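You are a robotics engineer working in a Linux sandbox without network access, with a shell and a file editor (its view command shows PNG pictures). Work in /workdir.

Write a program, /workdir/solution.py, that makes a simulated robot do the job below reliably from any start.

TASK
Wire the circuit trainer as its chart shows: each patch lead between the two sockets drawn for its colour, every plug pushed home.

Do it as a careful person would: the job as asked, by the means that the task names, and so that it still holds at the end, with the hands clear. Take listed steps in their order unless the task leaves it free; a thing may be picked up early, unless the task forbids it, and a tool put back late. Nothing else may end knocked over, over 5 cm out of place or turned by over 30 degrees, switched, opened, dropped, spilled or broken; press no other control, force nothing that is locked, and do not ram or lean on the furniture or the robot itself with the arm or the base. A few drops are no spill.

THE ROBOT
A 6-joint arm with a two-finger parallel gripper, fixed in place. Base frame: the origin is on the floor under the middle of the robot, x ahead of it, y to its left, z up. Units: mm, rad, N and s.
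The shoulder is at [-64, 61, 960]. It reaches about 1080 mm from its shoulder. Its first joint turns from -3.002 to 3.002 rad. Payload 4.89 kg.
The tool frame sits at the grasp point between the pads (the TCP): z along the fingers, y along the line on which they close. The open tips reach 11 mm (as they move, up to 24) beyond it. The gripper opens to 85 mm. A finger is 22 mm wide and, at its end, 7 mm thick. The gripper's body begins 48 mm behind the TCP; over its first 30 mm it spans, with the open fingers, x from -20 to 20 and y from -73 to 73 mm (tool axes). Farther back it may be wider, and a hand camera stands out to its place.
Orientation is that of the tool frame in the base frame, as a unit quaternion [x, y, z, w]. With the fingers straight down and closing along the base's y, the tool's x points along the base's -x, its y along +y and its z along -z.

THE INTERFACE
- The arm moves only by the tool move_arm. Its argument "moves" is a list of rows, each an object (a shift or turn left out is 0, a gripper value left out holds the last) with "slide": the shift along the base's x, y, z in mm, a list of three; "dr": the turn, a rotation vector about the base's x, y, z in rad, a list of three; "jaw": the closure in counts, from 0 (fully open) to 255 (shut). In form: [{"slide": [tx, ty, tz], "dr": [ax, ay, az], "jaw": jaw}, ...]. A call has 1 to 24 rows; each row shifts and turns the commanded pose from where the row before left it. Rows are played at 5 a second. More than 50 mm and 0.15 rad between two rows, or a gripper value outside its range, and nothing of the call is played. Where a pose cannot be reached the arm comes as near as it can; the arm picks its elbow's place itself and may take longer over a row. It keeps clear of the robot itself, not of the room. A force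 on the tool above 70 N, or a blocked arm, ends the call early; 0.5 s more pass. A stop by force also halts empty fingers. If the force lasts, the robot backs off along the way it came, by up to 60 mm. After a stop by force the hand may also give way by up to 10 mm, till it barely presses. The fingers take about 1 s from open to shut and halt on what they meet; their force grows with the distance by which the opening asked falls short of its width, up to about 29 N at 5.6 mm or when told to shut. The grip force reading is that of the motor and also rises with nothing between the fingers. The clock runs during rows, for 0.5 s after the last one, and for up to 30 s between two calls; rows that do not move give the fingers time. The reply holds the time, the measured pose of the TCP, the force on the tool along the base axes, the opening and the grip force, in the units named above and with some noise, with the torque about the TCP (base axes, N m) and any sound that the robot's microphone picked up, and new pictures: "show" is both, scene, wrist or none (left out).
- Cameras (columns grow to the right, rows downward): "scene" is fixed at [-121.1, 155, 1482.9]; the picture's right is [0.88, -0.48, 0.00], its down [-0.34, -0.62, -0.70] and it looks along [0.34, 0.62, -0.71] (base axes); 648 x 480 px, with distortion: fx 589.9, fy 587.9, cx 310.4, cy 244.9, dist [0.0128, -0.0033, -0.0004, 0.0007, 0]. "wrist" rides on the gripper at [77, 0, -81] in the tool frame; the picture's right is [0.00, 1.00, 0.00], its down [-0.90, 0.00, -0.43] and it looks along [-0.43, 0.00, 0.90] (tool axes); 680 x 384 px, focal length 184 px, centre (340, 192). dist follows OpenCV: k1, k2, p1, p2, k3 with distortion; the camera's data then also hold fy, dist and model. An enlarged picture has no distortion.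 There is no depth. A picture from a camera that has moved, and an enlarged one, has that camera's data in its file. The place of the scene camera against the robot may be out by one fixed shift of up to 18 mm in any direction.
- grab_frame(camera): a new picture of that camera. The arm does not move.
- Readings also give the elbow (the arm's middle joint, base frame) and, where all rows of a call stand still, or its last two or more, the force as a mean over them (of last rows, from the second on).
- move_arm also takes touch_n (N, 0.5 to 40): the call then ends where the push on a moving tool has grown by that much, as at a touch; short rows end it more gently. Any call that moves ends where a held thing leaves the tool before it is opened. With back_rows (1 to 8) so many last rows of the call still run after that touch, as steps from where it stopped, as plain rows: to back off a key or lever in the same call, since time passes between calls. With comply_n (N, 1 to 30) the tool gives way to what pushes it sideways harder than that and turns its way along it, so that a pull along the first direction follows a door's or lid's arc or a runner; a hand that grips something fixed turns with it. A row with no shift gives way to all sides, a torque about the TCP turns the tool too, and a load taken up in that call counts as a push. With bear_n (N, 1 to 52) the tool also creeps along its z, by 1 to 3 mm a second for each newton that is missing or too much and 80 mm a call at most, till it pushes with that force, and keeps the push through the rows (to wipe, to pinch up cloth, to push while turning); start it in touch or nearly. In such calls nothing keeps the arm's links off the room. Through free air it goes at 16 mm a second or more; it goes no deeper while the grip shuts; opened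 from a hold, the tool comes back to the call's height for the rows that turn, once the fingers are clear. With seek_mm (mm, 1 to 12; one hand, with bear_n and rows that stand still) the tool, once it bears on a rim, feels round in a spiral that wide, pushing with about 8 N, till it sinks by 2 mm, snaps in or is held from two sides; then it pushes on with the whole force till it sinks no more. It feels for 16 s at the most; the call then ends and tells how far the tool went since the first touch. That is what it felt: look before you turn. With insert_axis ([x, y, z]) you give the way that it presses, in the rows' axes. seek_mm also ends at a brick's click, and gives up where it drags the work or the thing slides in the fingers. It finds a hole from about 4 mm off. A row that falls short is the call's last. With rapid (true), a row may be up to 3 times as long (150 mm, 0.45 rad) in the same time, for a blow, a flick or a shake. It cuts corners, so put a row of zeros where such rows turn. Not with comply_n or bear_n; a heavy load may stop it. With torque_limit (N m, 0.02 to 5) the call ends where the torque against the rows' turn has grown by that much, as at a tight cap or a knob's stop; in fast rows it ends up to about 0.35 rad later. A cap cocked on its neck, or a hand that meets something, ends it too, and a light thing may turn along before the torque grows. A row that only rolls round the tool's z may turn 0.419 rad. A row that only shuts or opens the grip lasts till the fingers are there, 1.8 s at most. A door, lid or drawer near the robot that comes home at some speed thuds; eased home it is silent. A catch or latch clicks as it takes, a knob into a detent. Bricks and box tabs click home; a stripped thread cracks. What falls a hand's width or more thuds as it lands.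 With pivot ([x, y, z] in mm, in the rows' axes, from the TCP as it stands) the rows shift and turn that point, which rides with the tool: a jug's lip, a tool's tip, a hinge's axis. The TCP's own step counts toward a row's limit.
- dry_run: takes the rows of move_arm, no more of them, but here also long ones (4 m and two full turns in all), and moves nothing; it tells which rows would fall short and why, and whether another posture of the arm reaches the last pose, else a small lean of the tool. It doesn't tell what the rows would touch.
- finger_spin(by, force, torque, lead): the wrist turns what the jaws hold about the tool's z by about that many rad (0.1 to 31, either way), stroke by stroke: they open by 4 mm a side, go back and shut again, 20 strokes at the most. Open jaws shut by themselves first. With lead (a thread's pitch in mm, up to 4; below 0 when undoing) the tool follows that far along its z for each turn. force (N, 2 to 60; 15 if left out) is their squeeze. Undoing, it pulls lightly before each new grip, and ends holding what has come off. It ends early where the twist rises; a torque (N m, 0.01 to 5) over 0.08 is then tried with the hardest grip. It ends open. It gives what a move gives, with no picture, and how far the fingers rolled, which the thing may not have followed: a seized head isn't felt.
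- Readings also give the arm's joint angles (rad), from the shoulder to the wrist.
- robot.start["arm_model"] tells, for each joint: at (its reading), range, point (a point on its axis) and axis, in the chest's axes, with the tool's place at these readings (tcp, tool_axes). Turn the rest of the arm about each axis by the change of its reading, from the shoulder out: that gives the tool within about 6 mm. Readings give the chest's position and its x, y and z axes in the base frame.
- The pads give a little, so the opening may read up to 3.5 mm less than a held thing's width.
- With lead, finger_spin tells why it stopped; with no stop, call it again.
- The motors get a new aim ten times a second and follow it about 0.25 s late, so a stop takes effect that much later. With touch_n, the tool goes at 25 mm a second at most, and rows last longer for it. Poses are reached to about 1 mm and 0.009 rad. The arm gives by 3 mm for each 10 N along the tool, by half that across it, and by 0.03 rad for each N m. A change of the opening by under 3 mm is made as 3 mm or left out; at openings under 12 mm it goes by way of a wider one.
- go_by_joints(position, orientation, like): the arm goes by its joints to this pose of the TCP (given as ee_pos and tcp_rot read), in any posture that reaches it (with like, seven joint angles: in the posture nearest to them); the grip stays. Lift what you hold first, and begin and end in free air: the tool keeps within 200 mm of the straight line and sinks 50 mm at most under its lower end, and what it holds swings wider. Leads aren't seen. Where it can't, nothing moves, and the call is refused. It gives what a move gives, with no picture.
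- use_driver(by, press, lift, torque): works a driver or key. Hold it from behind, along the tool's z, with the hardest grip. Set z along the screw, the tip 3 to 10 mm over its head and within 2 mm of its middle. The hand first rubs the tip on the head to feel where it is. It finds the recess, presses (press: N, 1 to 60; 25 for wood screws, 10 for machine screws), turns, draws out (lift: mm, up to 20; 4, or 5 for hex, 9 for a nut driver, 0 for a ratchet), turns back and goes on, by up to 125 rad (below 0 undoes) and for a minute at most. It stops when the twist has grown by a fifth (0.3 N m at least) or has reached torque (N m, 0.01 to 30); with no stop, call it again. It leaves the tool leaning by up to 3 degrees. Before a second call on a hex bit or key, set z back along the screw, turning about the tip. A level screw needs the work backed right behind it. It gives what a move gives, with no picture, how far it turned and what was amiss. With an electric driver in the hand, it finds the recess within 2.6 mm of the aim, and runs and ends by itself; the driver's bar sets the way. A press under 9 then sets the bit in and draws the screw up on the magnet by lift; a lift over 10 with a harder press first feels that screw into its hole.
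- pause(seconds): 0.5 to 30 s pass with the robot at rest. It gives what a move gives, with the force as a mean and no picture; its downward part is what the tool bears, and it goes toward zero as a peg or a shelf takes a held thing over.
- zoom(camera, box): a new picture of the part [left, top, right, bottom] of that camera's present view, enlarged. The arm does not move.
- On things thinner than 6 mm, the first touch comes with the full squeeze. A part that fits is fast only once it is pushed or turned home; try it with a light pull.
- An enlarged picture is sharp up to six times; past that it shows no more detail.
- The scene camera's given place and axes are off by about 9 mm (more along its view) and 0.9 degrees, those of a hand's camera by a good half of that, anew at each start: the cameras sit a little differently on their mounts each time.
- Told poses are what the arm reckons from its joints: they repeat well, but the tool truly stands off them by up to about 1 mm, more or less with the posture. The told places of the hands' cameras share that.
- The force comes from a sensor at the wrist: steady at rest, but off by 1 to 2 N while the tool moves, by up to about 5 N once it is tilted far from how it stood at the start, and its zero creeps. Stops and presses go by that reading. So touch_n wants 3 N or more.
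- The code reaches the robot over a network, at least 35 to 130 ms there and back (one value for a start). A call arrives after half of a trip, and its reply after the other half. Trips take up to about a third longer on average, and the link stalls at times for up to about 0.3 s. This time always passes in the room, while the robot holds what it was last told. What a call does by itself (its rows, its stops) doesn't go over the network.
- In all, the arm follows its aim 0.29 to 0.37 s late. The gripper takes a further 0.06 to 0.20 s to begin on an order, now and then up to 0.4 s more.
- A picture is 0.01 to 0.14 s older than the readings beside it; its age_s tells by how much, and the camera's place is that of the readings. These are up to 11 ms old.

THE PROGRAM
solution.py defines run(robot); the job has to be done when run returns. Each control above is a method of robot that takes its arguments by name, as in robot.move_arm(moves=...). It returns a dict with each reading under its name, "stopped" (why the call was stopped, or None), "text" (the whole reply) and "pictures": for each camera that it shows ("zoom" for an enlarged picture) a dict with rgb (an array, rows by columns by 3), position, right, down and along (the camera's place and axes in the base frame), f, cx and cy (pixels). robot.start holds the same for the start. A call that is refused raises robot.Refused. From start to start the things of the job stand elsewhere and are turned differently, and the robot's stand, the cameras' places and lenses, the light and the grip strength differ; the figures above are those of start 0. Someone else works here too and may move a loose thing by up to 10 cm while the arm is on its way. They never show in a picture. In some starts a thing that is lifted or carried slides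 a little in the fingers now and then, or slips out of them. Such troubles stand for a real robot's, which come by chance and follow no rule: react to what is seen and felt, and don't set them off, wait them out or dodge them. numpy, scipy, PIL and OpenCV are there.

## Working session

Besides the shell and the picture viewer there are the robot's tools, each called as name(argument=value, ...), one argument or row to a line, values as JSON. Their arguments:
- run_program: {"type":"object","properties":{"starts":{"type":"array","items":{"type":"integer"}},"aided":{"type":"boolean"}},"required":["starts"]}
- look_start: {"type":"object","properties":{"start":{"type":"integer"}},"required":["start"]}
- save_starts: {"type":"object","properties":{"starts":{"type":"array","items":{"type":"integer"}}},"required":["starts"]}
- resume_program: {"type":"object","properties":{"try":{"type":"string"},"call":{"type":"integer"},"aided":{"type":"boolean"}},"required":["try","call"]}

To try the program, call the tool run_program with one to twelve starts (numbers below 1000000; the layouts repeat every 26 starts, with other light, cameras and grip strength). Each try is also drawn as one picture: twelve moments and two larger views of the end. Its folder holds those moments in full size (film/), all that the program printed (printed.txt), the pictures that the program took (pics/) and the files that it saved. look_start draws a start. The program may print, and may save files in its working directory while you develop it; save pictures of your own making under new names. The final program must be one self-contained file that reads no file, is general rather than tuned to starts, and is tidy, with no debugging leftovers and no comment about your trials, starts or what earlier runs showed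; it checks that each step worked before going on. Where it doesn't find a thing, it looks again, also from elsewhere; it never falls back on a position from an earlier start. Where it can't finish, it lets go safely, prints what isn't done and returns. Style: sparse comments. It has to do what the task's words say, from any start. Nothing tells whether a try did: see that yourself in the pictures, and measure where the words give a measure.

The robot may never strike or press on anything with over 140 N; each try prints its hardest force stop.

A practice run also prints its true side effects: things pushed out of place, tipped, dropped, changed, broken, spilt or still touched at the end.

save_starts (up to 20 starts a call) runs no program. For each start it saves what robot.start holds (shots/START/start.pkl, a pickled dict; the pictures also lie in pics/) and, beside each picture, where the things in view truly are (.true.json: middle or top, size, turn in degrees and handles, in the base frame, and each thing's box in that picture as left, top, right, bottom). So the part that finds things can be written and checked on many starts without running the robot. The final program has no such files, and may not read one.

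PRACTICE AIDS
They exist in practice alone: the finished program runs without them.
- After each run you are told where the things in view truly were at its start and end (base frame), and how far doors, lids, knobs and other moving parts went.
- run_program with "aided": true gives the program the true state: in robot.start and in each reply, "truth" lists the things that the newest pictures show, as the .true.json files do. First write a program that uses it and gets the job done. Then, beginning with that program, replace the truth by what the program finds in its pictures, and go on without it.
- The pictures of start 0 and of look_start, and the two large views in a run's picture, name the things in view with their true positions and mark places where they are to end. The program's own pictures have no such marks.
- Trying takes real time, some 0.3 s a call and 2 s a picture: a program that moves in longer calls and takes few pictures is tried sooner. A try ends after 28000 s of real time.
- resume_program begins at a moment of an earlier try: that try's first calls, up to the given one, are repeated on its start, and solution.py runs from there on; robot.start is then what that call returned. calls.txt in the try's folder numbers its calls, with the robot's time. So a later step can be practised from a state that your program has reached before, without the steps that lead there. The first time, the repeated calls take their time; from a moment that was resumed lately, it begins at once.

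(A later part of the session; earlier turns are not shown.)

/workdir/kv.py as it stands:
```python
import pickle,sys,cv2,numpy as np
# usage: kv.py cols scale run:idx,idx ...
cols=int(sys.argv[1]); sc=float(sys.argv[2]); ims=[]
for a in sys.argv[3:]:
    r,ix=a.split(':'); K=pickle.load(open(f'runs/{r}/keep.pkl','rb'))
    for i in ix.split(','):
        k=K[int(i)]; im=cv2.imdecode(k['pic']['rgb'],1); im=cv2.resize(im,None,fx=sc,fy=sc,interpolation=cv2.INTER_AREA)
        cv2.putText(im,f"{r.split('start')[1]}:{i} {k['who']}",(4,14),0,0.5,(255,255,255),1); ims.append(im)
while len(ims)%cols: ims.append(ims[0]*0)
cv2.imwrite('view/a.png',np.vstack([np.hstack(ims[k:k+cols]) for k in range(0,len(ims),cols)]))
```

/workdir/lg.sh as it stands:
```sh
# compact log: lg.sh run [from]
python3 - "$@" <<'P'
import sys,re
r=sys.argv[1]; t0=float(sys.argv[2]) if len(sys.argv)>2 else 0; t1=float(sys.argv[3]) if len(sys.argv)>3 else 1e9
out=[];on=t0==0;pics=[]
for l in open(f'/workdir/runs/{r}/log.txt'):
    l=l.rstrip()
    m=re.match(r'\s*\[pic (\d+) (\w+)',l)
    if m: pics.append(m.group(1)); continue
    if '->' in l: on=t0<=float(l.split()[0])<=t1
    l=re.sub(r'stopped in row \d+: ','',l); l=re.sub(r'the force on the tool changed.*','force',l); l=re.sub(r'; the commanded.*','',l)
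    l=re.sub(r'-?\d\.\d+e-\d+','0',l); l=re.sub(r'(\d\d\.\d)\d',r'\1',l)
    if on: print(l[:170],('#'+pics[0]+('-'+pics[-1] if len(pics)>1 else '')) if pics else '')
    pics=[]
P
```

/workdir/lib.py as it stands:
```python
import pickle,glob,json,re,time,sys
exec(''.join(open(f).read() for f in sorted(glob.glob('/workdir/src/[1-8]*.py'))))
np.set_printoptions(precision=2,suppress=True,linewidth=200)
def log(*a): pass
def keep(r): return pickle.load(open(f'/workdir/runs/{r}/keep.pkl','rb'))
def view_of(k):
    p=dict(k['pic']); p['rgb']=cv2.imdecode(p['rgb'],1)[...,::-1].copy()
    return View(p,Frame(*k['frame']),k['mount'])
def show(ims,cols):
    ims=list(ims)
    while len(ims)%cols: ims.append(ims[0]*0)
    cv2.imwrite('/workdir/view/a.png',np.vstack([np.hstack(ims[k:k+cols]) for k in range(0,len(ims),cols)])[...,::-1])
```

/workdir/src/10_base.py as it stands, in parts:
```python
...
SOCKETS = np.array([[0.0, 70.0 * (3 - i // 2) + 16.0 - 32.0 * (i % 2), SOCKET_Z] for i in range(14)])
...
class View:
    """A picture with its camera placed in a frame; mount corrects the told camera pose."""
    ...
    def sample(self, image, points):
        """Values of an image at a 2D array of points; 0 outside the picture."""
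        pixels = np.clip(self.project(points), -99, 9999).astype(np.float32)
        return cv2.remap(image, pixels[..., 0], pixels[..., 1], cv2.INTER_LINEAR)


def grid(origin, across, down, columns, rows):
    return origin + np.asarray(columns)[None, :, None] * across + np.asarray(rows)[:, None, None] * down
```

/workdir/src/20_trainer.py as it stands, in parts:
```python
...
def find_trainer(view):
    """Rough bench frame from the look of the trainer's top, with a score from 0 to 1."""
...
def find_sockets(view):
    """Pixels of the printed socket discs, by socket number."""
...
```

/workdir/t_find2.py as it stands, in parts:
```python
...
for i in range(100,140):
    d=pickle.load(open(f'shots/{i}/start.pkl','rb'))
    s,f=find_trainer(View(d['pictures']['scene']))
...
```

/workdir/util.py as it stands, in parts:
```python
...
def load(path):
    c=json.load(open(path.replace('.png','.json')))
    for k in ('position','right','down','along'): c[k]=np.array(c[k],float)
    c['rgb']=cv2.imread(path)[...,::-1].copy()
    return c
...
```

View /workdir/view/a.png

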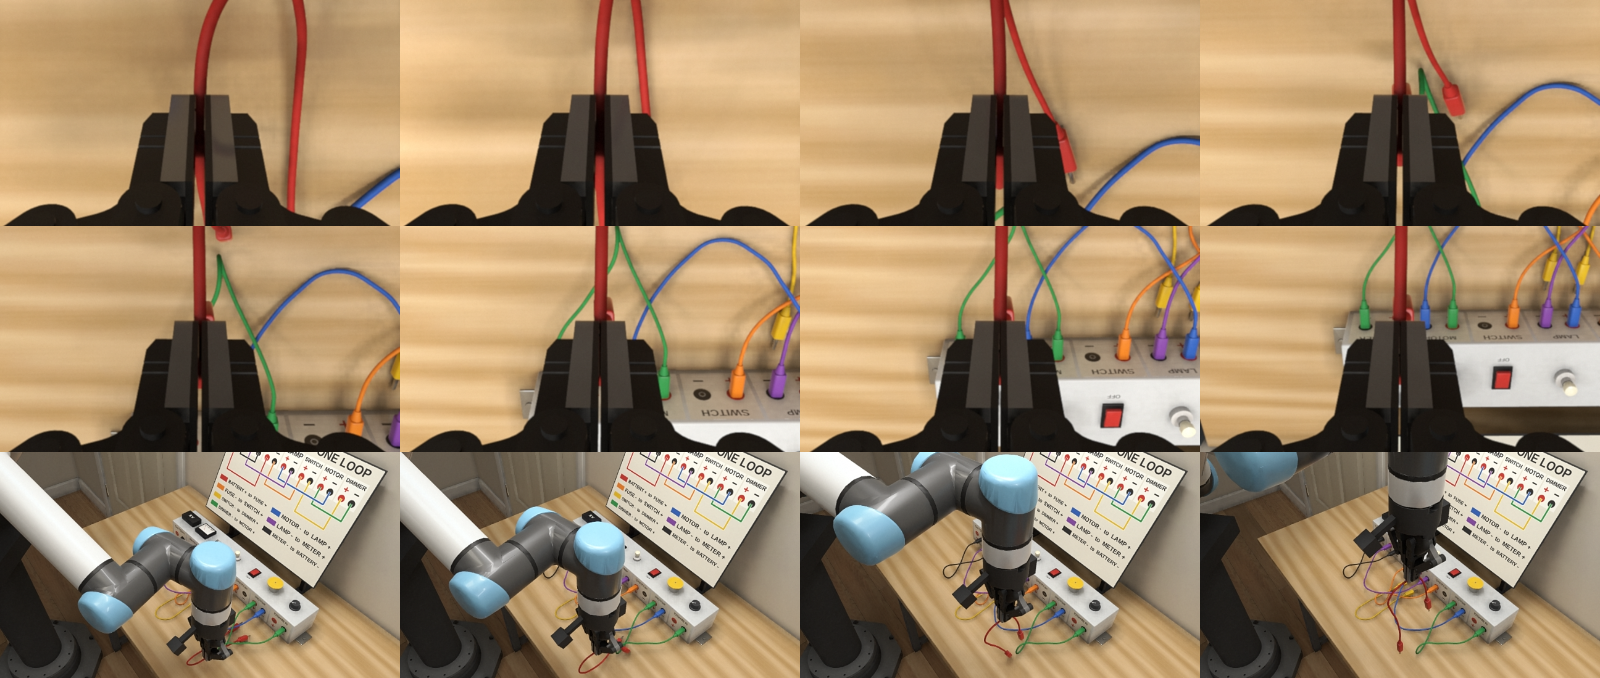

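```bash
cd /workdir && grep -H -i -E "left the tool|slipped|slid|dropped|has been moved" runs/*/log.txt runs/*/printed.txt 2>/dev/null | cut -c1-150 | grep -v printed | head -30; echo; for r in runs/01[247]_*; do echo -n "$r: "; grep "in hand" $r/log.txt | python3 -c "
import sys,re
o=[]
for l in sys.stdin:
    v=[float(x) for x in re.findall(r'-?\d+\.?\d*(?:e-\d+)?',l)]
    if abs(v[0])>3 or abs(v[2])>3 or abs(v[3])>5 or v[4]<0.8: o.append(v)
print(o)"; done; sh lg.sh 017_start50 | tail -n +5 | grep -v -E "^ (red|orange|yellow|green|blue|purple) [0-9]" | tail -48
```

```text
runs/011_start0/log.txt: caught! [-136.77 -222.88 59.06] [-0.07 -1.06 0.3 ] stopped in row 1: the held thing left the tool; the commanded pose is now 
runs/011_start21/log.txt: TROUBLE the lead slipped out
runs/012_start5/log.txt: TROUBLE the lead slipped out
runs/014_start5/log.txt: TROUBLE the lead slipped out
runs/017_start28/log.txt: TROUBLE the lead slipped out
runs/017_start33/log.txt: TROUBLE the lead slipped out
runs/017_start36/log.txt: STOP stopped in row 14: the held thing left the tool; the commanded pose is now the measured one
runs/017_start36/log.txt: TROUBLE the lead slipped out
runs/017_start39/log.txt: TROUBLE the lead slipped out

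runs/012_start1: [[0.8, -0.15, 0.67, -0.57, 0.69], [1.36, -0.3, -1.11, -3.72, 0.68], [2.11, -0.5, -0.99, -6.58, 0.72], [-1.57, 0.0, 2.98, -1.14, 0.76], [4.89, -0.15, -1.74, -2.29, 0.67], [5.73, -1.35, -4.46, 10.59, 0.55], [0.01, -0.42, 1.44, -3.43, 0.65], [0.84, -0.15, 0.49, 1.14, 0.71], [0.16, 0.15, 0.23, 2.59e-14, 0.77], [-1.31, 0.35, -2.76, -12.03, 0.88]]
runs/012_start2: [[0.65, 0.15, -0.38, -0.28, 0.77], [1.76, 0.43, 2.69, -19.48, 0.59], [-2.37, -0.07, -0.65, 18.33, 0.69], [9.84, -0.2, -3.34, -2.86, 0.72], [0.73, -1.15, 4.32, -19.48, 0.65], [-4.17, 0.57, -0.13, 10.59, 0.55], [0.34, -0.07, 0.5, 2.59e-14, 0.7], [-0.11, 0.07, -0.17, 2.59e-14, 0.78], [7.59, 2.3, -4.56, -10.88, 0.55], [1.71, 0.15, 0.13, 1.43, 0.63], [0.14, -0.42, 0.32, -0.28, 0.74], [2.29, -0.15, -1.75, -3.72, 0.79], [0.37, -0.35, 0.7, 2.59e-14, 0.59], [0.7, 0.35, -0.01, -0.28, 0.72], [0.09, -0.15, 0.83, 2.44e-14, 0.79], [0.23, 0.15, 0.69, 2.44e-14, 0.67], [1.0, 0.07, -0.25, -0.57, 0.74], [1.47, 0.22, -1.54, -1.14, 0.78]]
runs/012_start23: [[-0.77, 0.27, 0.86, 0.28, 0.72], [-0.41, 0.35, -2.52, -7.73, 1.01], [-0.39, 0.2, -0.08, -0.85, 0.79], [0.18, 0.15, -0.18, 0.28, 0.79], [-0.85, 0.35, 0.54, -0.57, 0.73], [-0.1, -0.5, -0.13, 0.28, 0.79], [-0.25, 0.2, 0.07, -0.28, 0.71], [1.57, 0.0, -0.34, -0.85, 0.68], [-0.06, 0.0, 0.59, 2.59e-14, 0.76], [3.21, 0.07, -2.38, -1.43, 0.77], [-3.05, 0.07, 2.0, 2.29, 0.87]]
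runs/012_start4: [[1.74, 0.15, -0.44, -1.71, 0.65], [-0.3, 0.0, 0.24, 0.85, 0.79], [0.2, 0.15, 0.37, 2.59e-14, 0.64], [0.21, 0.28, 0.12, -0.28, 0.76], [0.2, 0.07, 0.19, -0.85, 0.77], [1.46, 0.27, -2.05, -0.28, 0.74], [4.06, 0.27, -3.71, -4.58, 0.78], [-3.04, -0.22, 2.63, 4.01, 0.81], [2.69, -0.15, 0.47, -2.57, 0.68], [0.17, 0.0, -0.46, 0.28, 0.78], [1.23, 0.42, 0.03, -0.57, 0.77], [0.94, 0.27, 0.05, -0.57, 0.72], [2.0, 0.07, -1.52, -2.86, 0.76]]
runs/012_start5: [[5.16, -0.42, -2.0, -3.43, 0.76], [-1.74, -0.5, 3.52, -5.72, 0.66], [-2.75, -0.42, -2.44, 1.71, 0.67], [-2.15, 0.95, 4.03, 19.48, 0.62], [1.31, -0.35, 0.29, 1.43, 0.76], [0.14, -0.15, -0.0, -0.85, 0.77], [1.63, -0.22, 0.17, -0.85, 0.72], [0.44, -0.28, 0.04, -0.85, 0.63], [-1.17, 0.07, 0.72, 0.28, 0.78], [1.72, -0.07, 0.3, -0.57, 0.77], [-1.32, -0.22, -0.62, 17.18, 0.54], [1.65, -0.28, 0.72, 1.71, 0.75], [2.03, -0.07, 0.1, -0.28, 0.62]]
runs/014_start1: []
runs/014_start5: []
runs/017_start26: []
runs/017_start28: []
runs/017_start33: []
runs/017_start36: []
runs/017_start39: []
runs/017_start47: []
runs/017_start49: []
runs/017_start50: []
 black 2.5 False [3.6, 4.9] 
267.2 black -> 3 [-100. 264. 5.5] -0.08 0.94 
 plug [-100.7 263. 5.5 ] -0.17 0.0 0.72 grip [-4.89 0.86 20.8] [-0.17 0.15 0. ] 23 0.14 0.00 #56-58
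 there 0.99 #59
 gripped 10.7 44.8 [-0.48 -0.06 0.92] [ 0.07 -0.51 0.37] 
 land from [-126.3 260.3 395. ] 
 in hand [1.04 0.45 1.08] -0.57 1.28 #60
 in hand [0.79 0.75 1.36] -0.28 1.34 #61-62
 entered [-10.0 0.69 0.65] [-5.37 1.42 2.5 ] 
 pushed [0.04 0.19 0.95] [-19.1 2.74 2.62] 
 held gap -0.5 #63
 seated -0.25 #64
 black None False [-3.8] 
331.1 black -> 1 [-282. -410. 5.5] -3.14 0.94 
 TROUBLE no way to take the plug #67-69
 black None False [-2.6] 
346.8 black -> 1 [-280. -410. 5.5] -3.14 0.94 
 TROUBLE no way to take the plug #72-74
 black None False [-4.5] 
363.2 black -> 1 [ 48. -408. 5.5] 0 0.88 
 TROUBLE the plug is not where it was #77-79
 black None False [-3.5] 
378.7 black -> 1 [ 46. -408. 5.5] 0 0.90 
 TROUBLE the plug is not where it was #82-84
 black None False [-1.3] 
393.0 black -> 1 [-268. -410. 5.5] -3.14 0.93 
 TROUBLE no way to take the plug #87-89
 black None False [-0.4] 
407.9 black -> 1 [-270. -410. 5.5] -3.14 0.89 
 TROUBLE no way to take the plug #92-94
 black None False [-2.3] 
423.3 black -> 1 [-244. -410. 5.5] -3.14 0.93 
 TROUBLE no way to take the plug #97-99
 black None False [-2.1] 
438.4 black -> 1 [-240. -410. 5.5] -3.14 0.94 
 TROUBLE no way to take the plug #102-104
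 black None False [0.2] 
453.0 black -> 1 [-282. -410. 5.5] -3.14 0.92 
 TROUBLE no way to take the plug #107-109
 black None False [1.0] 
468.5 black -> 1 [-284. -410. 5.5] -3.14 0.94 
 TROUBLE no way to take the plug #112-114
 black None False [-2.5] 
484.9 black -> 1 [ 44. -408. 5.5] 0 0.90 
 TROUBLE the plug is not where it was #117-119
 black None False [-1.4] 
502.2 black -> 1 [ 48. -408. 5.5] 0 0.87 
 TROUBLE the plug is not where it was #122-124
```

```bash
cd /workdir && python3 kv.py 2 1 017_start50:65,66,67,69
```

```text
(no output)
```

View /workdir/view/a.png

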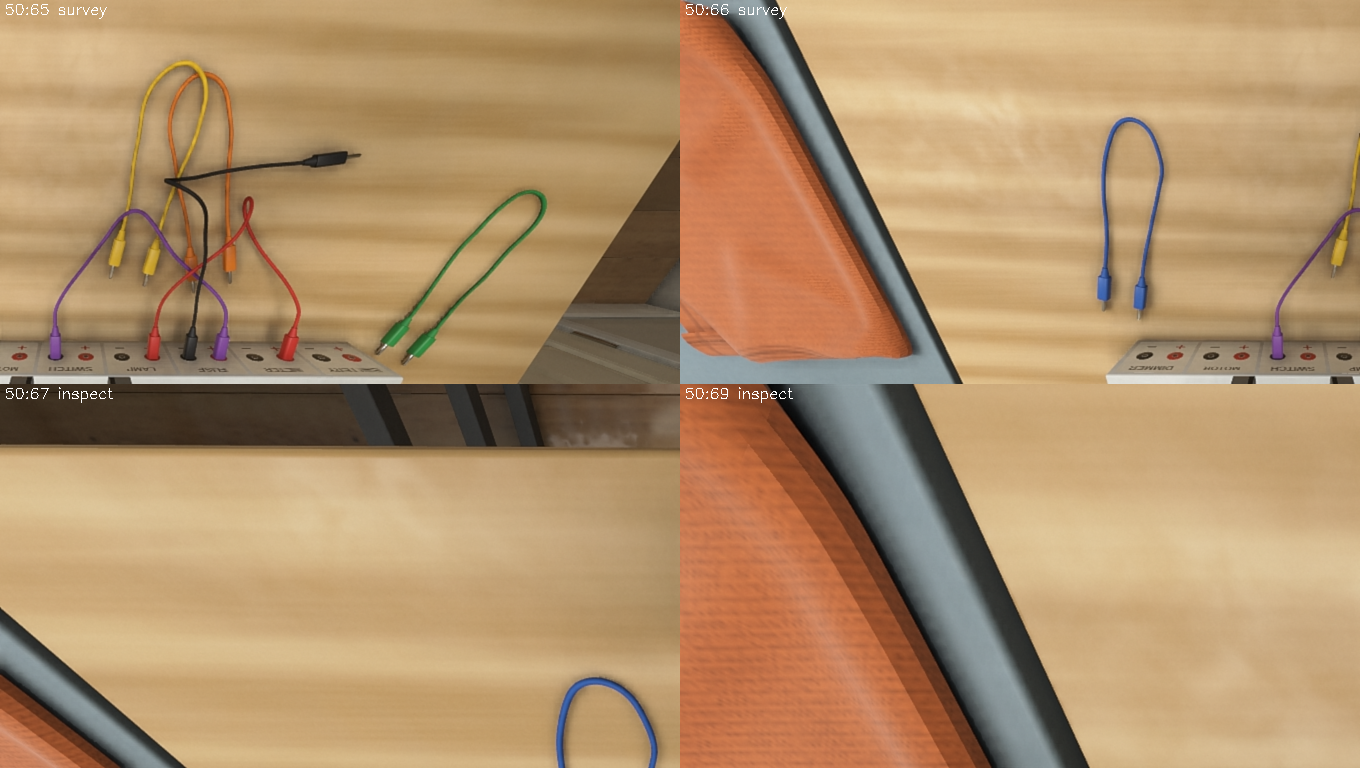

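```bash
cd /workdir && sh lg.sh 017_start49 | grep -v -E "^ (red|orange|yellow|green|blue|purple|black) ([0-9]|None)|in hand|entered|pushed|held gap|there|check|land from" | cut -c1-150; sh lg.sh 017_start36 | grep -B5 -A6 "fingers met"
```

```text
trainer scene 0.99 
bench [ 565.3 -508.7 739.5] -0.78 [-5.74 -5.78 4.49 0. -0. -0. ] 0.02 [14, 14, 13, 14, 10, 14] #0-5
chart True #6
chart True #7
22.2 orange -> 8 [-72. 64. 5.5] 0.08 0.96 
 plug [-73.5 64. 6. ] 0.08 0.0 0.89 grip [-4.77 -2.42 20.8] [0.09 0.15 0. ] 23 0.23 0.00 #10-12
 gripped 10.8 37.5 [-0.28 0.08 -0.11] [ 0.41 0.07 -0.05] 
 missed! [-13.1 0.37 0.3 ] [0.78 0.35 0.3 ] 
 STOP it sank and bears again, or is held from two sides 
 sought [-4.6 0.58 1.1 ] [-4.41 0.3 0.65] it sank and bears again, or is held from two sides 
 seated -0.5 #18
91.3 orange -> 5 [-184. 64. 5.5] 1.30 0.96 
 plug [-184.7 63. 6.25] 1.34 -0.01 0.83 grip [-1.1 -4.82 20.7] [1.35 0.15 0. ] 23 0.08 0.00 #21-23
 gripped 10.8 37.8 [ 0.03 0.28 -0.08] [-0.41 0.11 0.65] 
 seated -0.5 #29
140.7 black -> 1 [-158. 164. 5.5] -0.34 0.86 
 plug [-159. 164. 5.5] -0.38 0.0 0.71 grip [-4.6 1.87 20.8] [-0.39 0.15 0. ] 23 0.08 0.00 #32-34
 gripped 10.8 38.6 [-0.09 0.22 0.43] [ 0.49 0.33 -0.05] 
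 seated -0.25 #40
208.1 black -> 3 [-186. 78. 5.5] -1.48 0.82 
 plug [-186. 78.2 5.5 ] -1.45 0.0 0.79 grip [-0.55 4.93 20.8] [-1.46 0.15 0. ] 23 0.09 0.00 #43-45
 gripped 10.8 37.9 [-0.55 -0.01 0.26] [-0.35 -0.07 0.05] 
 seated -0.25 #51
258.9 red -> 0 [ -58. -172. 5.5] 0.34 0.99 
 plug [ -58. -171.2 5.75] 0.37 0.0 0.83 grip [-4.62 -1.81 20.8] [0.37 0.15 0. ] 23 0.05 0.00 #54-56
 gripped 10.8 38.1 [0.21 0.18 0.11] [-0.53 -0.26 0.3 ] 
 seated -0.25 #62
327.9 red -> 4 [-182. 128. 5.5] -1.74 0.95 
 plug [-183. 126.2 5.5 ] -1.77 0.0 0.83 grip [ 2.6 12.8 21.5] [-1.77 0.6 0. ] 23 0.87 0.02 #65-67
 gripped 11.2 37.8 [-0.65 1.29 1.34] [ 0.26 -0.01 0. ] 
 seated -0.5 #73
380.9 green -> 13 [-16. 306. 5.5] -0.61 0.98 
 plug [-15. 303. 6.] -0.63 0.0 0.82 grip [-5.18 1.34 20.8] [-0.64 0.15 0. ] 23 0.27 0.00 #76-78
 gripped 11.2 37.8 [-0.06 0.09 0.43] [-0.98 -0.07 0.25] 
 missed! [-13.5 -0.15 -0.07] [0.14 0. 0.5 ] 
 STOP it sank and bears again, or is held from two sides 
 sought [-4.18 -0.57 1.53] [-4.9 0.98 1.39] it sank and bears again, or is held from two sides 
 seated -0.25 #84
458.5 green -> 10 [-222. -116. 5.5] 2.00 0.97 
 plug [-221.5 -113.5 6.5] 1.96 0.05 0.86 grip [ 1.93 -4.59 21.4] [1.97 0.15 0. ] 23 0.09 0.00 #87-89
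 gripped 11.2 38.2 [ 0.2 0.21 -0.48] [-0.16 -0.12 -0.16] 
 seated -0.25 #95
510.8 yellow -> 9 [-68. 20. 5.5] 0.43 0.97 
 plug [-70.2 19.2 6.5 ] 0.46 -0.01 0.88 grip [-125.5 -73.4 18. ] [0.96 0. 0. ] 15 3.94 0.10 cable! #98-100
 gripped 2.4 38.0 [0.06 0.64 0.29] [ 0.15 -0.4 0.42] 
 caught! [-260.0 -164.3 75.3] [ 3.18 2.76 -0.7 ] force 
 TROUBLE the lead is caught 
545.8 purple -> 2 [ -72. -100. 5.5] 0.26 0.99 
 plug [ -72.5 -100. 5.75] 0.31 0.0 0.87 grip [-5.34 0.38 20.8] [0.31 0.15 0. ] 23 0.19 0.00 #104-106
 gripped 11.2 38.1 [ 0.21 0.23 -0.46] [-0.19 1.1 -0.2 ] 
 missed! [-11.7 -0.56 0.88] [-0.78 -0.92 0.5 ] 
 STOP it sank and bears again, or is held from two sides 
 sought [-3.87 0.08 1.98] [-6.4 -1.15 1.51] it sank and bears again, or is held from two sides 
 seated 4.75 ! #112
630.4 purple -> 7 [-204. 24. 5.5] -1.74 0.99 
 plug [-204. 24.7 6.5 ] -1.79 0.06 0.80 grip [ 1.1 4.84 21.7] [-1.8 0.15 0. ] 23 0.23 0.01 #117-119
 again! 15.2 
 gripped 15.2 37.8 [-0.52 0.76 0.32] [ 0.59 0.34 -0.49] 
 laying down! 
 lay down at -236.0 24.7 -1.5 
673.3 purple -> 7 [-234. 24. 5.5] -1.91 0.99 
 plug [-233. 23.7 6. ] -1.85 -0.01 0.86 grip [ 1.4 4.74 20.7] [-1.86 0.15 0. ] 23 0.16 0.00 #123-125
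 gripped 11.2 37.6 [-0.93 -0.09 0.61] [-0.12 -0.13 0.2 ] 
 seated -0.25 #131
726.5 yellow -> 12 [-138. -90. 5.5] 0.69 0.79 
 plug [-137. -88.2 5.5 ] 0.73 0.0 0.96 grip [-12.4 -8.56 20.8] [0.74 0.15 0. ] 23 1.81 0.08 #134-136
 touched at! [-0.72 -0.46 7.85] [-0.57 -0. 1. ] 
 TROUBLE the fingers met something 
748.7 yellow -> 12 [-138. -90. 5.5] 0.69 0.79 
 plug [-137. -88.5 5.5] 0.73 0.0 0.95 grip [-97.9 -75.7 19. ] [0.74 0. 0. ] 15 2.22 0.00 cable! #140-142
 gripped 2.8 37.6 [-0.26 0.43 -0.43] [0.5 0.03 0.22] 
 laying down! 
 lay down at -110.0 -103.5 1.12 
 caught! [-163.6 -214.7 35.3] [-0.28 0.57 1.4 ] force 
805.6 yellow -> 12 [-134. -180. 5.5] 1.91 0.78 
 TROUBLE the plug is not where it was #146-148
821.1 yellow -> 12 [ -60. -220. 5.5] -0.08 0.91 
 plug [ -60.5 -217. 7.75] -0.07 0.0 0.73 grip [-4.8 2.37 20.8] [-0.07 0.15 0. ] 23 5.07 0.06 #151-153
 gripped 11.2 38.3 [-0.21 0.08 -0.15] [ 0.04 0.16 -0.7 ] 
 caught! [ -81.3 -211.8 179.2] [ 1.13 0.85 -3.9 ] force 
 TROUBLE the lead is caught 
858.8 yellow -> 12 [-108. -170. 5.5] 1.39 0.98 
 plug [ -78.7 -211.2 7. ] -0.01 0.0 0.78 grip [-4.94 2.06 20.8] [-0.01 0.15 0. ] 23 4.82 0.04 #157-159
 gripped 10.8 37.4 [-0.73 0.47 0.06] [ 0.25 -0.84 -0.45] 
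 caught! [ -81.4 -209.6 177.7] [ 0.42 0.99 -4.2 ] force 
 TROUBLE the lead is caught 
895.0 yellow -> 12 [ -96. -162. 5.5] 1.48 0.99 
 plug [ -98. -161.5 11.7] 1.43 0.29 0.70 grip [-41.3 -76.1 35.6] [0.63 0.3 0. ] 15 2.30 0.00 cable! #163-165
 gripped 2.4 37.6 [ 0.45 0.16 -0.33] [-0.61 0.26 0.05] 
 laying down! 
 lay down at -110.0 -101.5 1.12 
954.6 yellow -> 12 [-142. -328. 5.5] -1.30 0.99 
 plug [-141.2 -323. 7.5 ] -1.27 0.05 0.75 grip [-1.47 4.76 21.4] [-1.27 0.15 0. ] 23 0.11 0.00 #169-171
 again! 15.6 
 gripped 15.6 37.8 [-0.57 0.57 0.15] [0.34 0.01 0.34] 
 laying down! 
 lay down at -138.0 -353.0 1.12 
1016.0 yellow -> 12 [-140. -350. 5.5] 1.65 0.98 
 plug [-139.2 -346.5 7. ] 1.60 0.07 0.82 grip [ 0.19 -4.96 21.7] [1.61 0.15 0. ] 23 0.10 0.00 #175-177
 gripped 10.8 37.7 [-0.03 0.59 -0.16] [-0.12 0.06 0.14] 
 seated -0.25 #183
1088.7 yellow -> 9 [-176. -86. 5.5] 0.95 0.97 
 plug [-175. -84.5 6. ] 0.95 0.0 0.83 grip [-2.85 -4.07 20.8] [0.96 0.15 0. ] 23 0.13 0.00 #186-188
 gripped 10.8 37.6 [-0.28 0.52 -0.13] [-0.24 -0.01 0.05] 
 seated -0.25 #198
1161.0 blue -> 6 [-148. -258. 5.5] 0.52 0.99 
 plug [-147. -257. 5.75] 0.52 0.0 0.86 grip [-4.3 -2.48 20.8] [0.52 0.15 0. ] 23 0.05 0 #201-203
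 gripped 10.8 37.5 [ 0.1 0.47 -0.02] [-0.78 0.29 0.3 ] 
 seated -0.25 #209
1230.3 blue -> 11 [-212. -110. 5.5] -1.91 0.99 
 plug [-211.2 -108. 6. ] -1.91 0.03 0.85 grip [ 1.7 4.68 21.3] [-1.92 0.15 0. ] 23 0.21 0.01 #212-214
 gripped 11.2 37.9 [-0.72 1.03 0.36] [ 1.34 -0.26 0.89] 
 seated -0.5 #220
 yellow 0.0 False [0.6, 0.7] #146-147
763.1 yellow -> 12 [-216. 70. 5.5] -0.26 0.98 
 plug [-214.7 68.7 5.5 ] -0.29 0.0 0.83 grip [-4.74 1.46 20.8] [-0.3 0.15 0. ] 23 0.06 0.00 #148-150
 there 0.99 #151
 touched at! [-0.4 0.02 4.52] [0.49 0.64 0.9 ] 
 TROUBLE the fingers met something 
 yellow 0.0 False [1.6, 1.9] #152-153
783.5 yellow -> 12 [-238. 96. 5.5] -0.52 0.93 
 plug [-238. 95.7 5.5 ] -0.49 0.0 0.87 grip [-7.79 6.52 20.8] [-0.5 0.15 0. ] 23 0.41 0.00 #154-156
 there 0.99 #157
 gripped 10.9 22.9 [ 0.11 0.39 -0.07] [ 0.2 -0.6 -0.08] 
 land from [-131.8 -21.2 395. ] 
```

```bash
cd /workdir && python3 kv.py 3 0.8 017_start49:97,100,101,103,133,137,145,150,156,162,168,174
```

```text
(no output)
```

View /workdir/view/a.png

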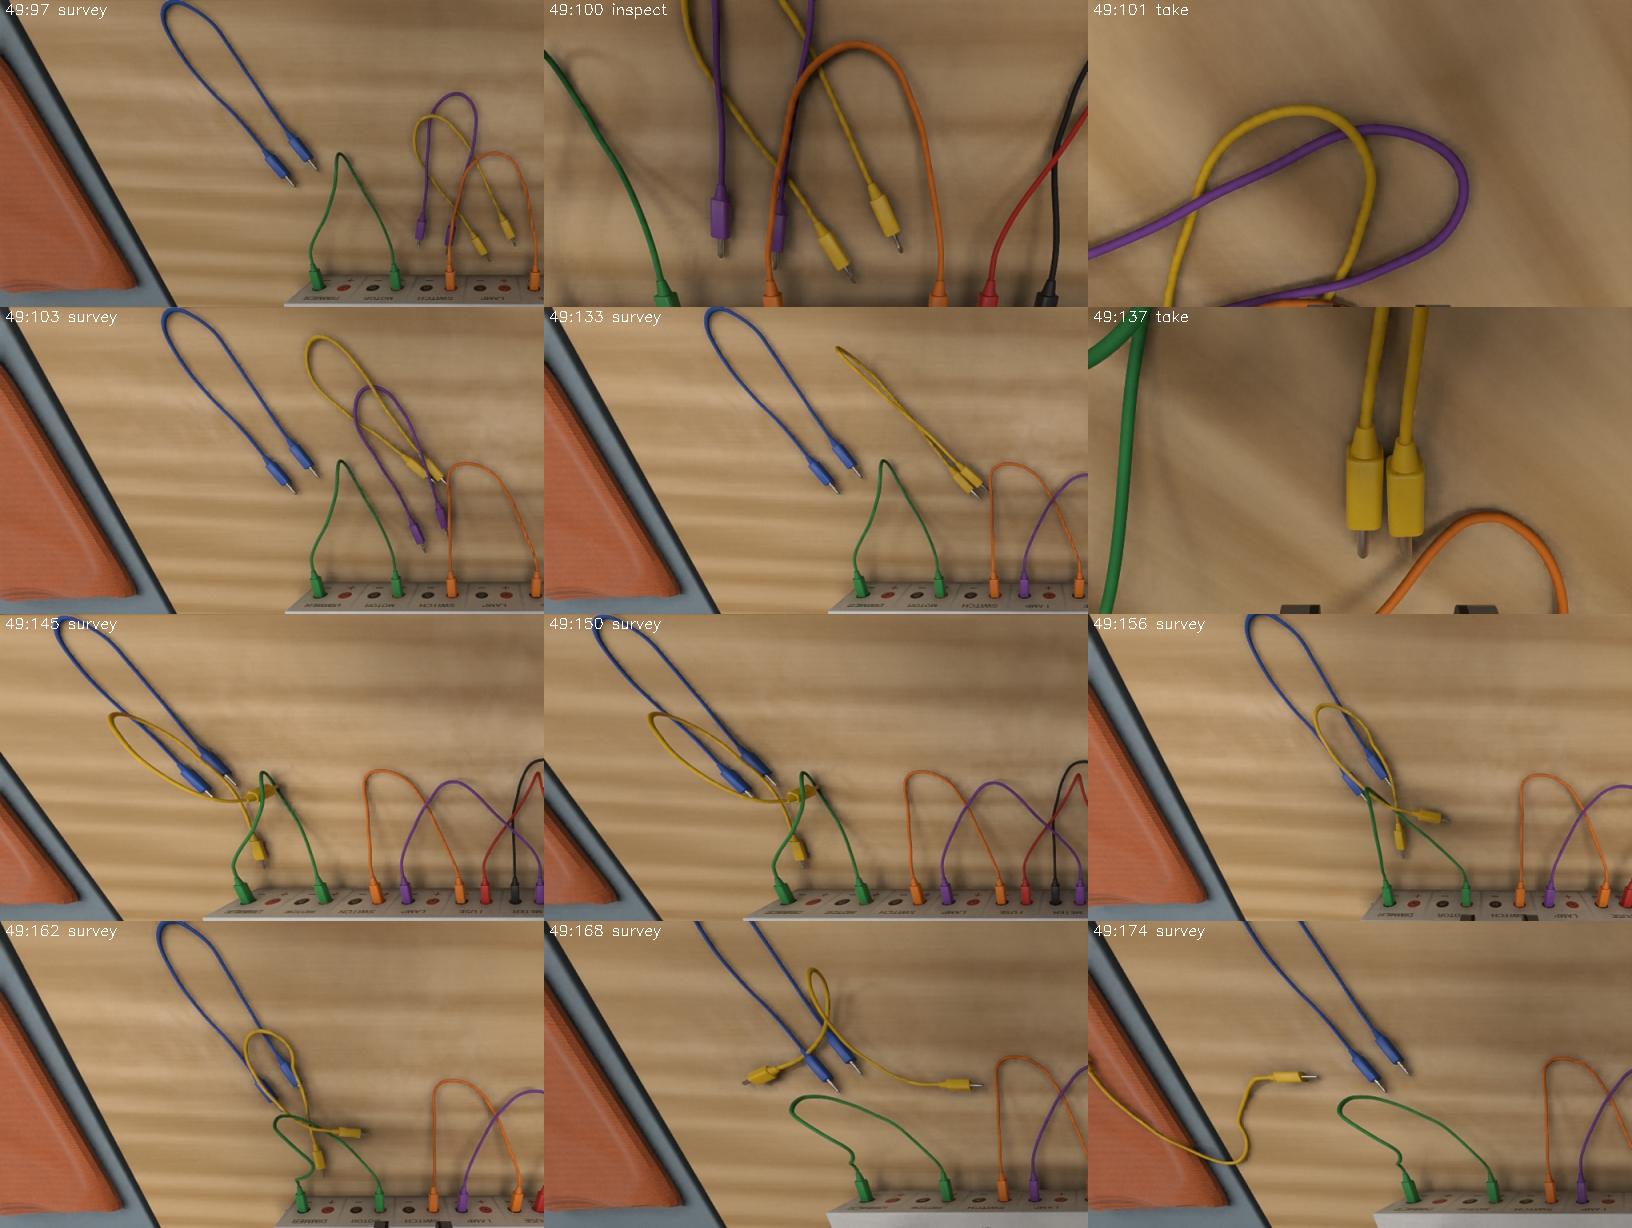

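```bash
cd /workdir && sh lg.sh 017_start49 450 546 | grep -E "^ (red|orange|yellow|green|blue|purple|black) |->" ; python3 kv.py 3 0.8 017_start36:140,146,150,151,152,156
```

```text
458.5 green -> 10 [-222. -116. 5.5] 2.00 0.97 
 yellow 4.0 False [4.7, 5.9] #96-97
 blue 4.0 False [5.3, 7.0] 
 purple 2.0 True [6.3, 6.9] 
510.8 yellow -> 9 [-68. 20. 5.5] 0.43 0.97 
 yellow 2.0 True [6.7, 7.7] #102-103
 blue 4.0 False [6.9, 5.3] 
 purple 0.5 False [2.4, 3.3] 
545.8 purple -> 2 [ -72. -100. 5.5] 0.26 0.99 
 yellow 0.0 False [1.8, 1.4] #115-116
 blue 2.0 False [3.3, 5.0] 
 purple None False [-5.9] 
```

View /workdir/view/a.png

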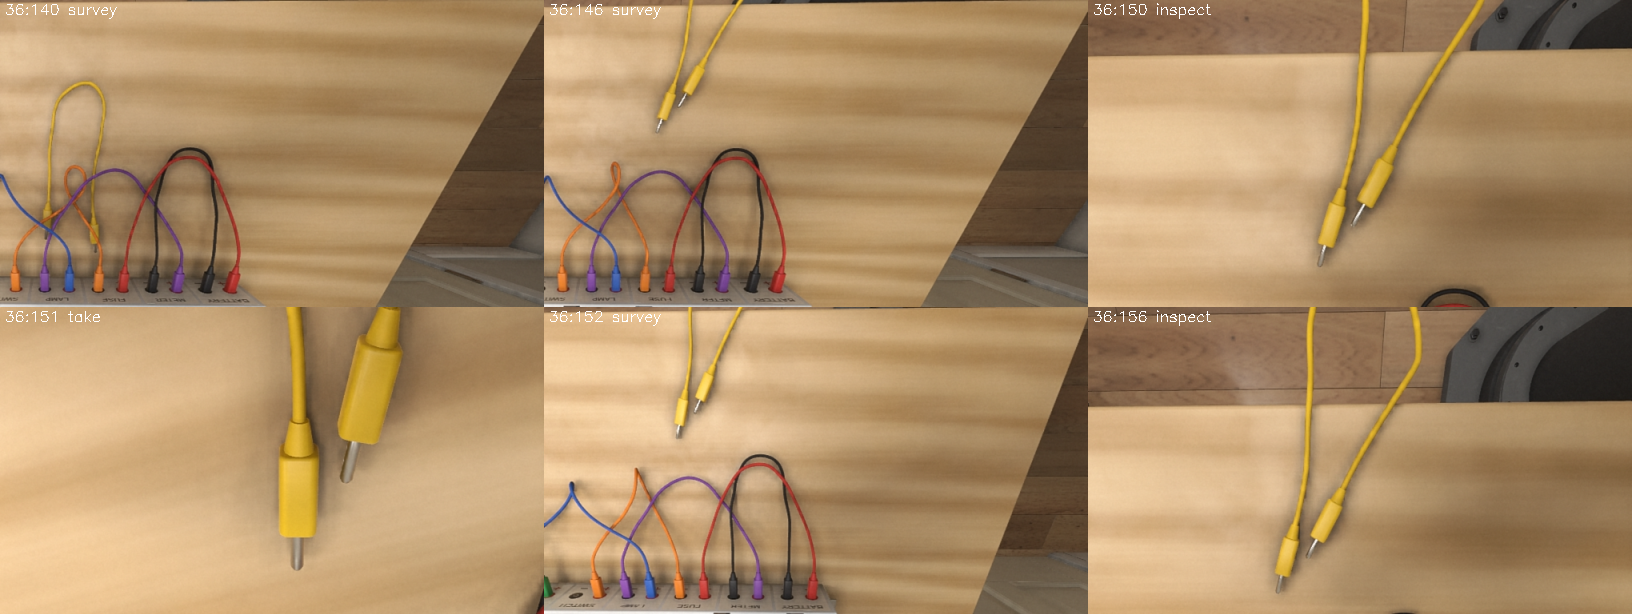

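```bash
cd /workdir && cat > t6.py <<'E'
from lib import *
L=[]
for i in range(104,130):
    d=pickle.load(open(f'shots/{i}/start.pkl','rb'))
    s,f=find_trainer(View(d['pictures']['scene']))
    v=View(d['pictures']['scene'],f)
    im=v.sample(v.rgb,grid(0.,-Y,-X,np.arange(-620,620,4),np.arange(-40,420,4))).copy()
    for y in (-470,-400,470): cv2.line(im,(int((620-y)/4),0),(int((620-y)/4),115),(255,0,255),1)
    cv2.line(im,(0,int(338/4)),(310,int(338/4)),(255,0,255),1)
    cv2.putText(im,str(i%26),(2,12),0,0.45,(255,255,255),1)
    L.append(im)
show(L,5)
E
python3 t6.py
```

```text
(no output)
```

View /workdir/view/a.png

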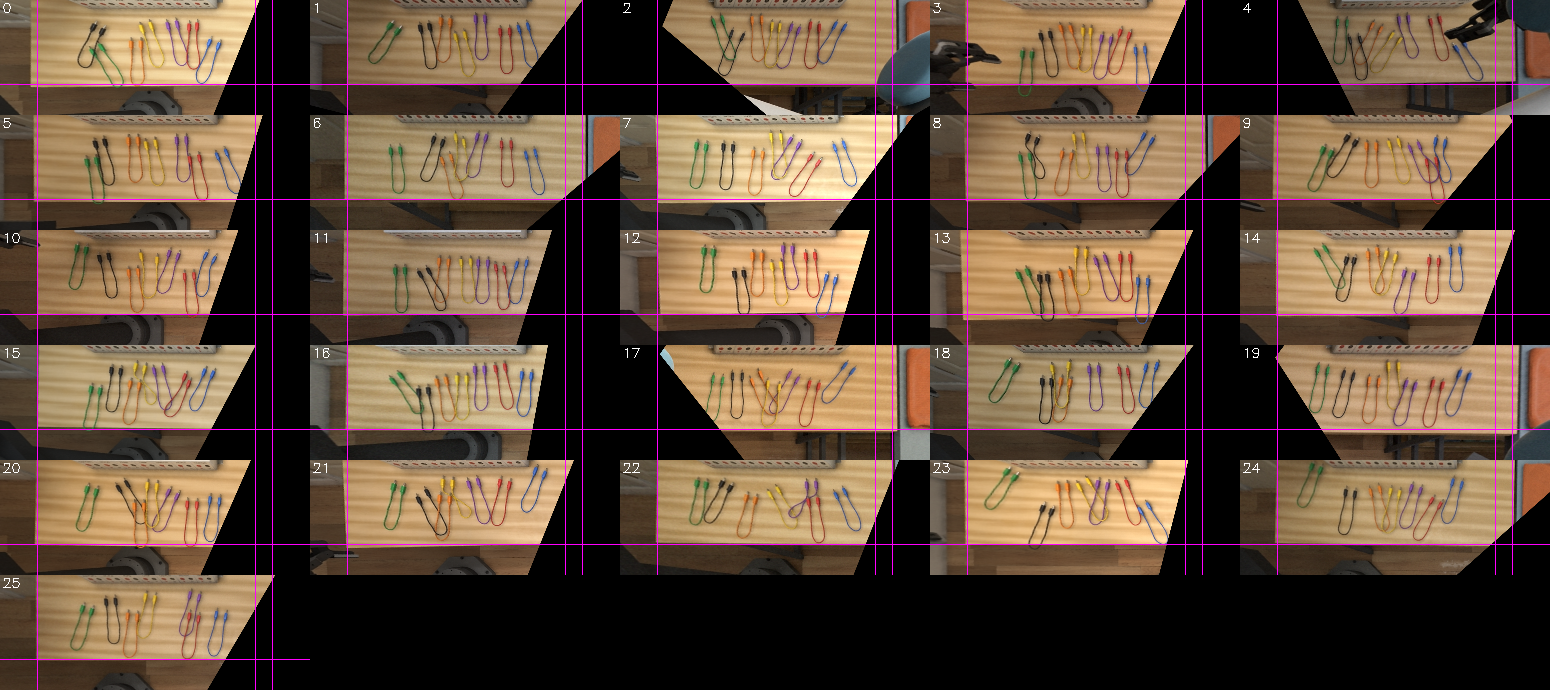

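```bash
cd /workdir && cat > t7.py <<'E'
from lib import *
L=[]
for r,ix in (('017_start50',(65,66)),('017_start49',(96,97)),('017_start36',(8,9)),('017_start26',(8,9)),('017_start28',(8,9)),('017_start33',(8,9))):
    K=keep(r); im=0
    for i in ix:
        v=view_of(K[i]); im=np.maximum(im,v.sample(v.rgb,grid(0.,-Y,-X,np.arange(-620,620,2),np.arange(-100,380,2))))
    for y in (-470,-400,470): cv2.line(im,(int((620-y)/2),0),(int((620-y)/2),415),(255,0,255),1)
    cv2.line(im,(0,int(398/2)),(620,int(398/2)),(255,0,255),1)
    L.append(im)
show(L,2)
E
python3 t7.py
```

```text
(no output)
```

View /workdir/view/a.png

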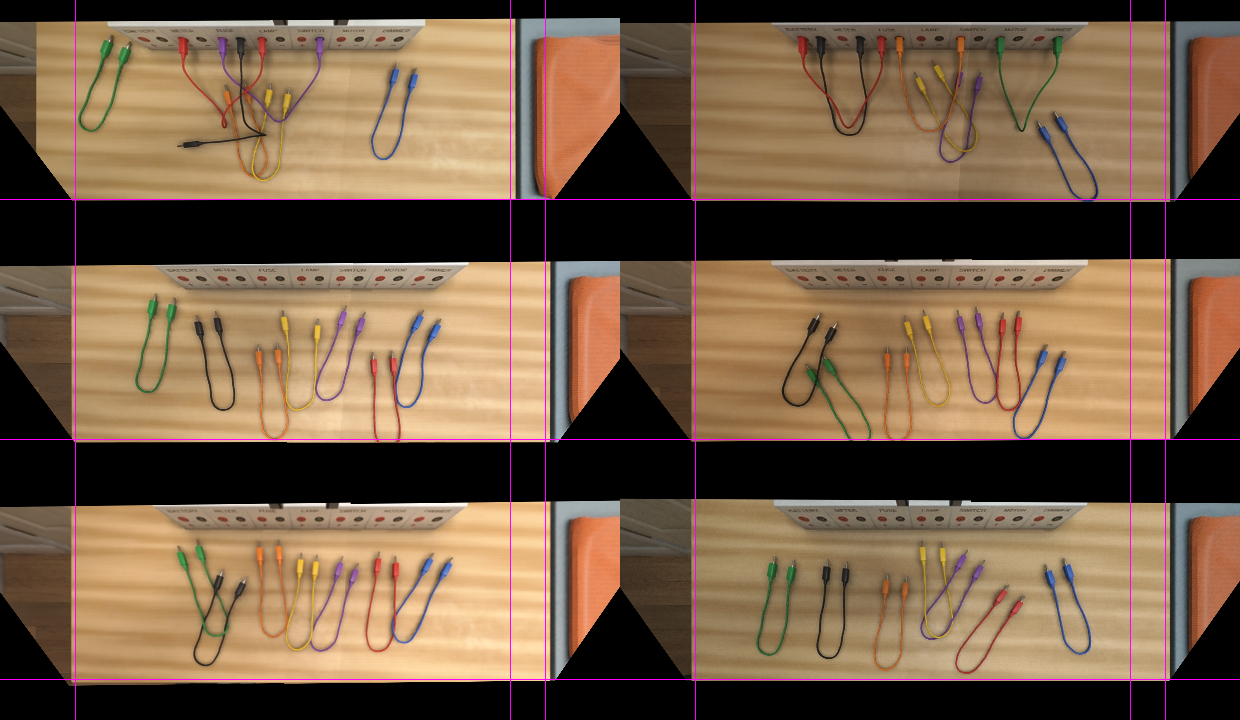

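```bash
cd /workdir && head -9 runs/017_start50/log.txt; python3 - <<'E'
from lib import *
K=keep('017_start50'); L=[]
for k in K[:6]:
    v=view_of(k); s=find_sockets(v); print(k['frame'],sorted(s))
    im=v.sample(v.rgb,grid(0.,-Y,-Z,np.arange(-330,330,.5),np.arange(-110,25,.5))).copy()
    for p in SOCKETS: cv2.circle(im,(int((330-p[1])*2),int((110-p[2])*2)),4,(0,255,0),-1)
    L.append(im)
show(L[:3],1)
d=pickle.load(open('shots/50/start.pkl','rb')); print(find_trainer(View(d['pictures']['scene'])))
E
```

```text
trainer scene 0.95
   [pic 0 measure_bench]
   [pic 1 measure_bench]
   [pic 2 measure_bench]
   [pic 3 measure_bench]
   [pic 4 measure_bench]
   [pic 5 measure_bench]
bench [ 83.85 805.02 738.75] 2.35 [ 0.78 1.84 13.16 -0. -0. -0.01] 0.04 [12, 12, 12, 12, 7, 12]
   [pic 6 study_chart]
(array([ 72.35, 790.02, 740.  ]), np.float64(2.358407346410212)) [0, 1, 2, 3, 4, 5, 6, 7, 8, 9, 10, 11]
(array([ 93.77, 795.99, 742.64]), np.float64(2.3558156198144165)) [0, 1, 2, 3, 4, 5, 6, 7, 8, 9, 10, 11]
(array([ 83.59, 805.08, 739.85]), np.float64(2.356900701765446)) [0, 1, 2, 3, 4, 5, 6, 7, 8, 9, 10, 11]
(array([ 83.64, 805.32, 737.96]), np.float64(2.356979396698379)) [0, 1, 2, 3, 4, 5, 6, 7, 8, 9, 10, 11]
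(array([ 83.84, 804.96, 739.3 ]), np.float64(2.3556635994092003)) [4, 5, 6, 7, 9, 10, 11]
(array([ 83.79, 804.95, 738.27]), np.float64(2.356511940381503)) [0, 1, 2, 3, 4, 5, 6, 7, 8, 9, 10, 11]
(np.float32(0.95546687), Frame(origin=array([ 72.16, 790.08, 740.  ]), yaw=np.float64(2.358407346410212)))
```

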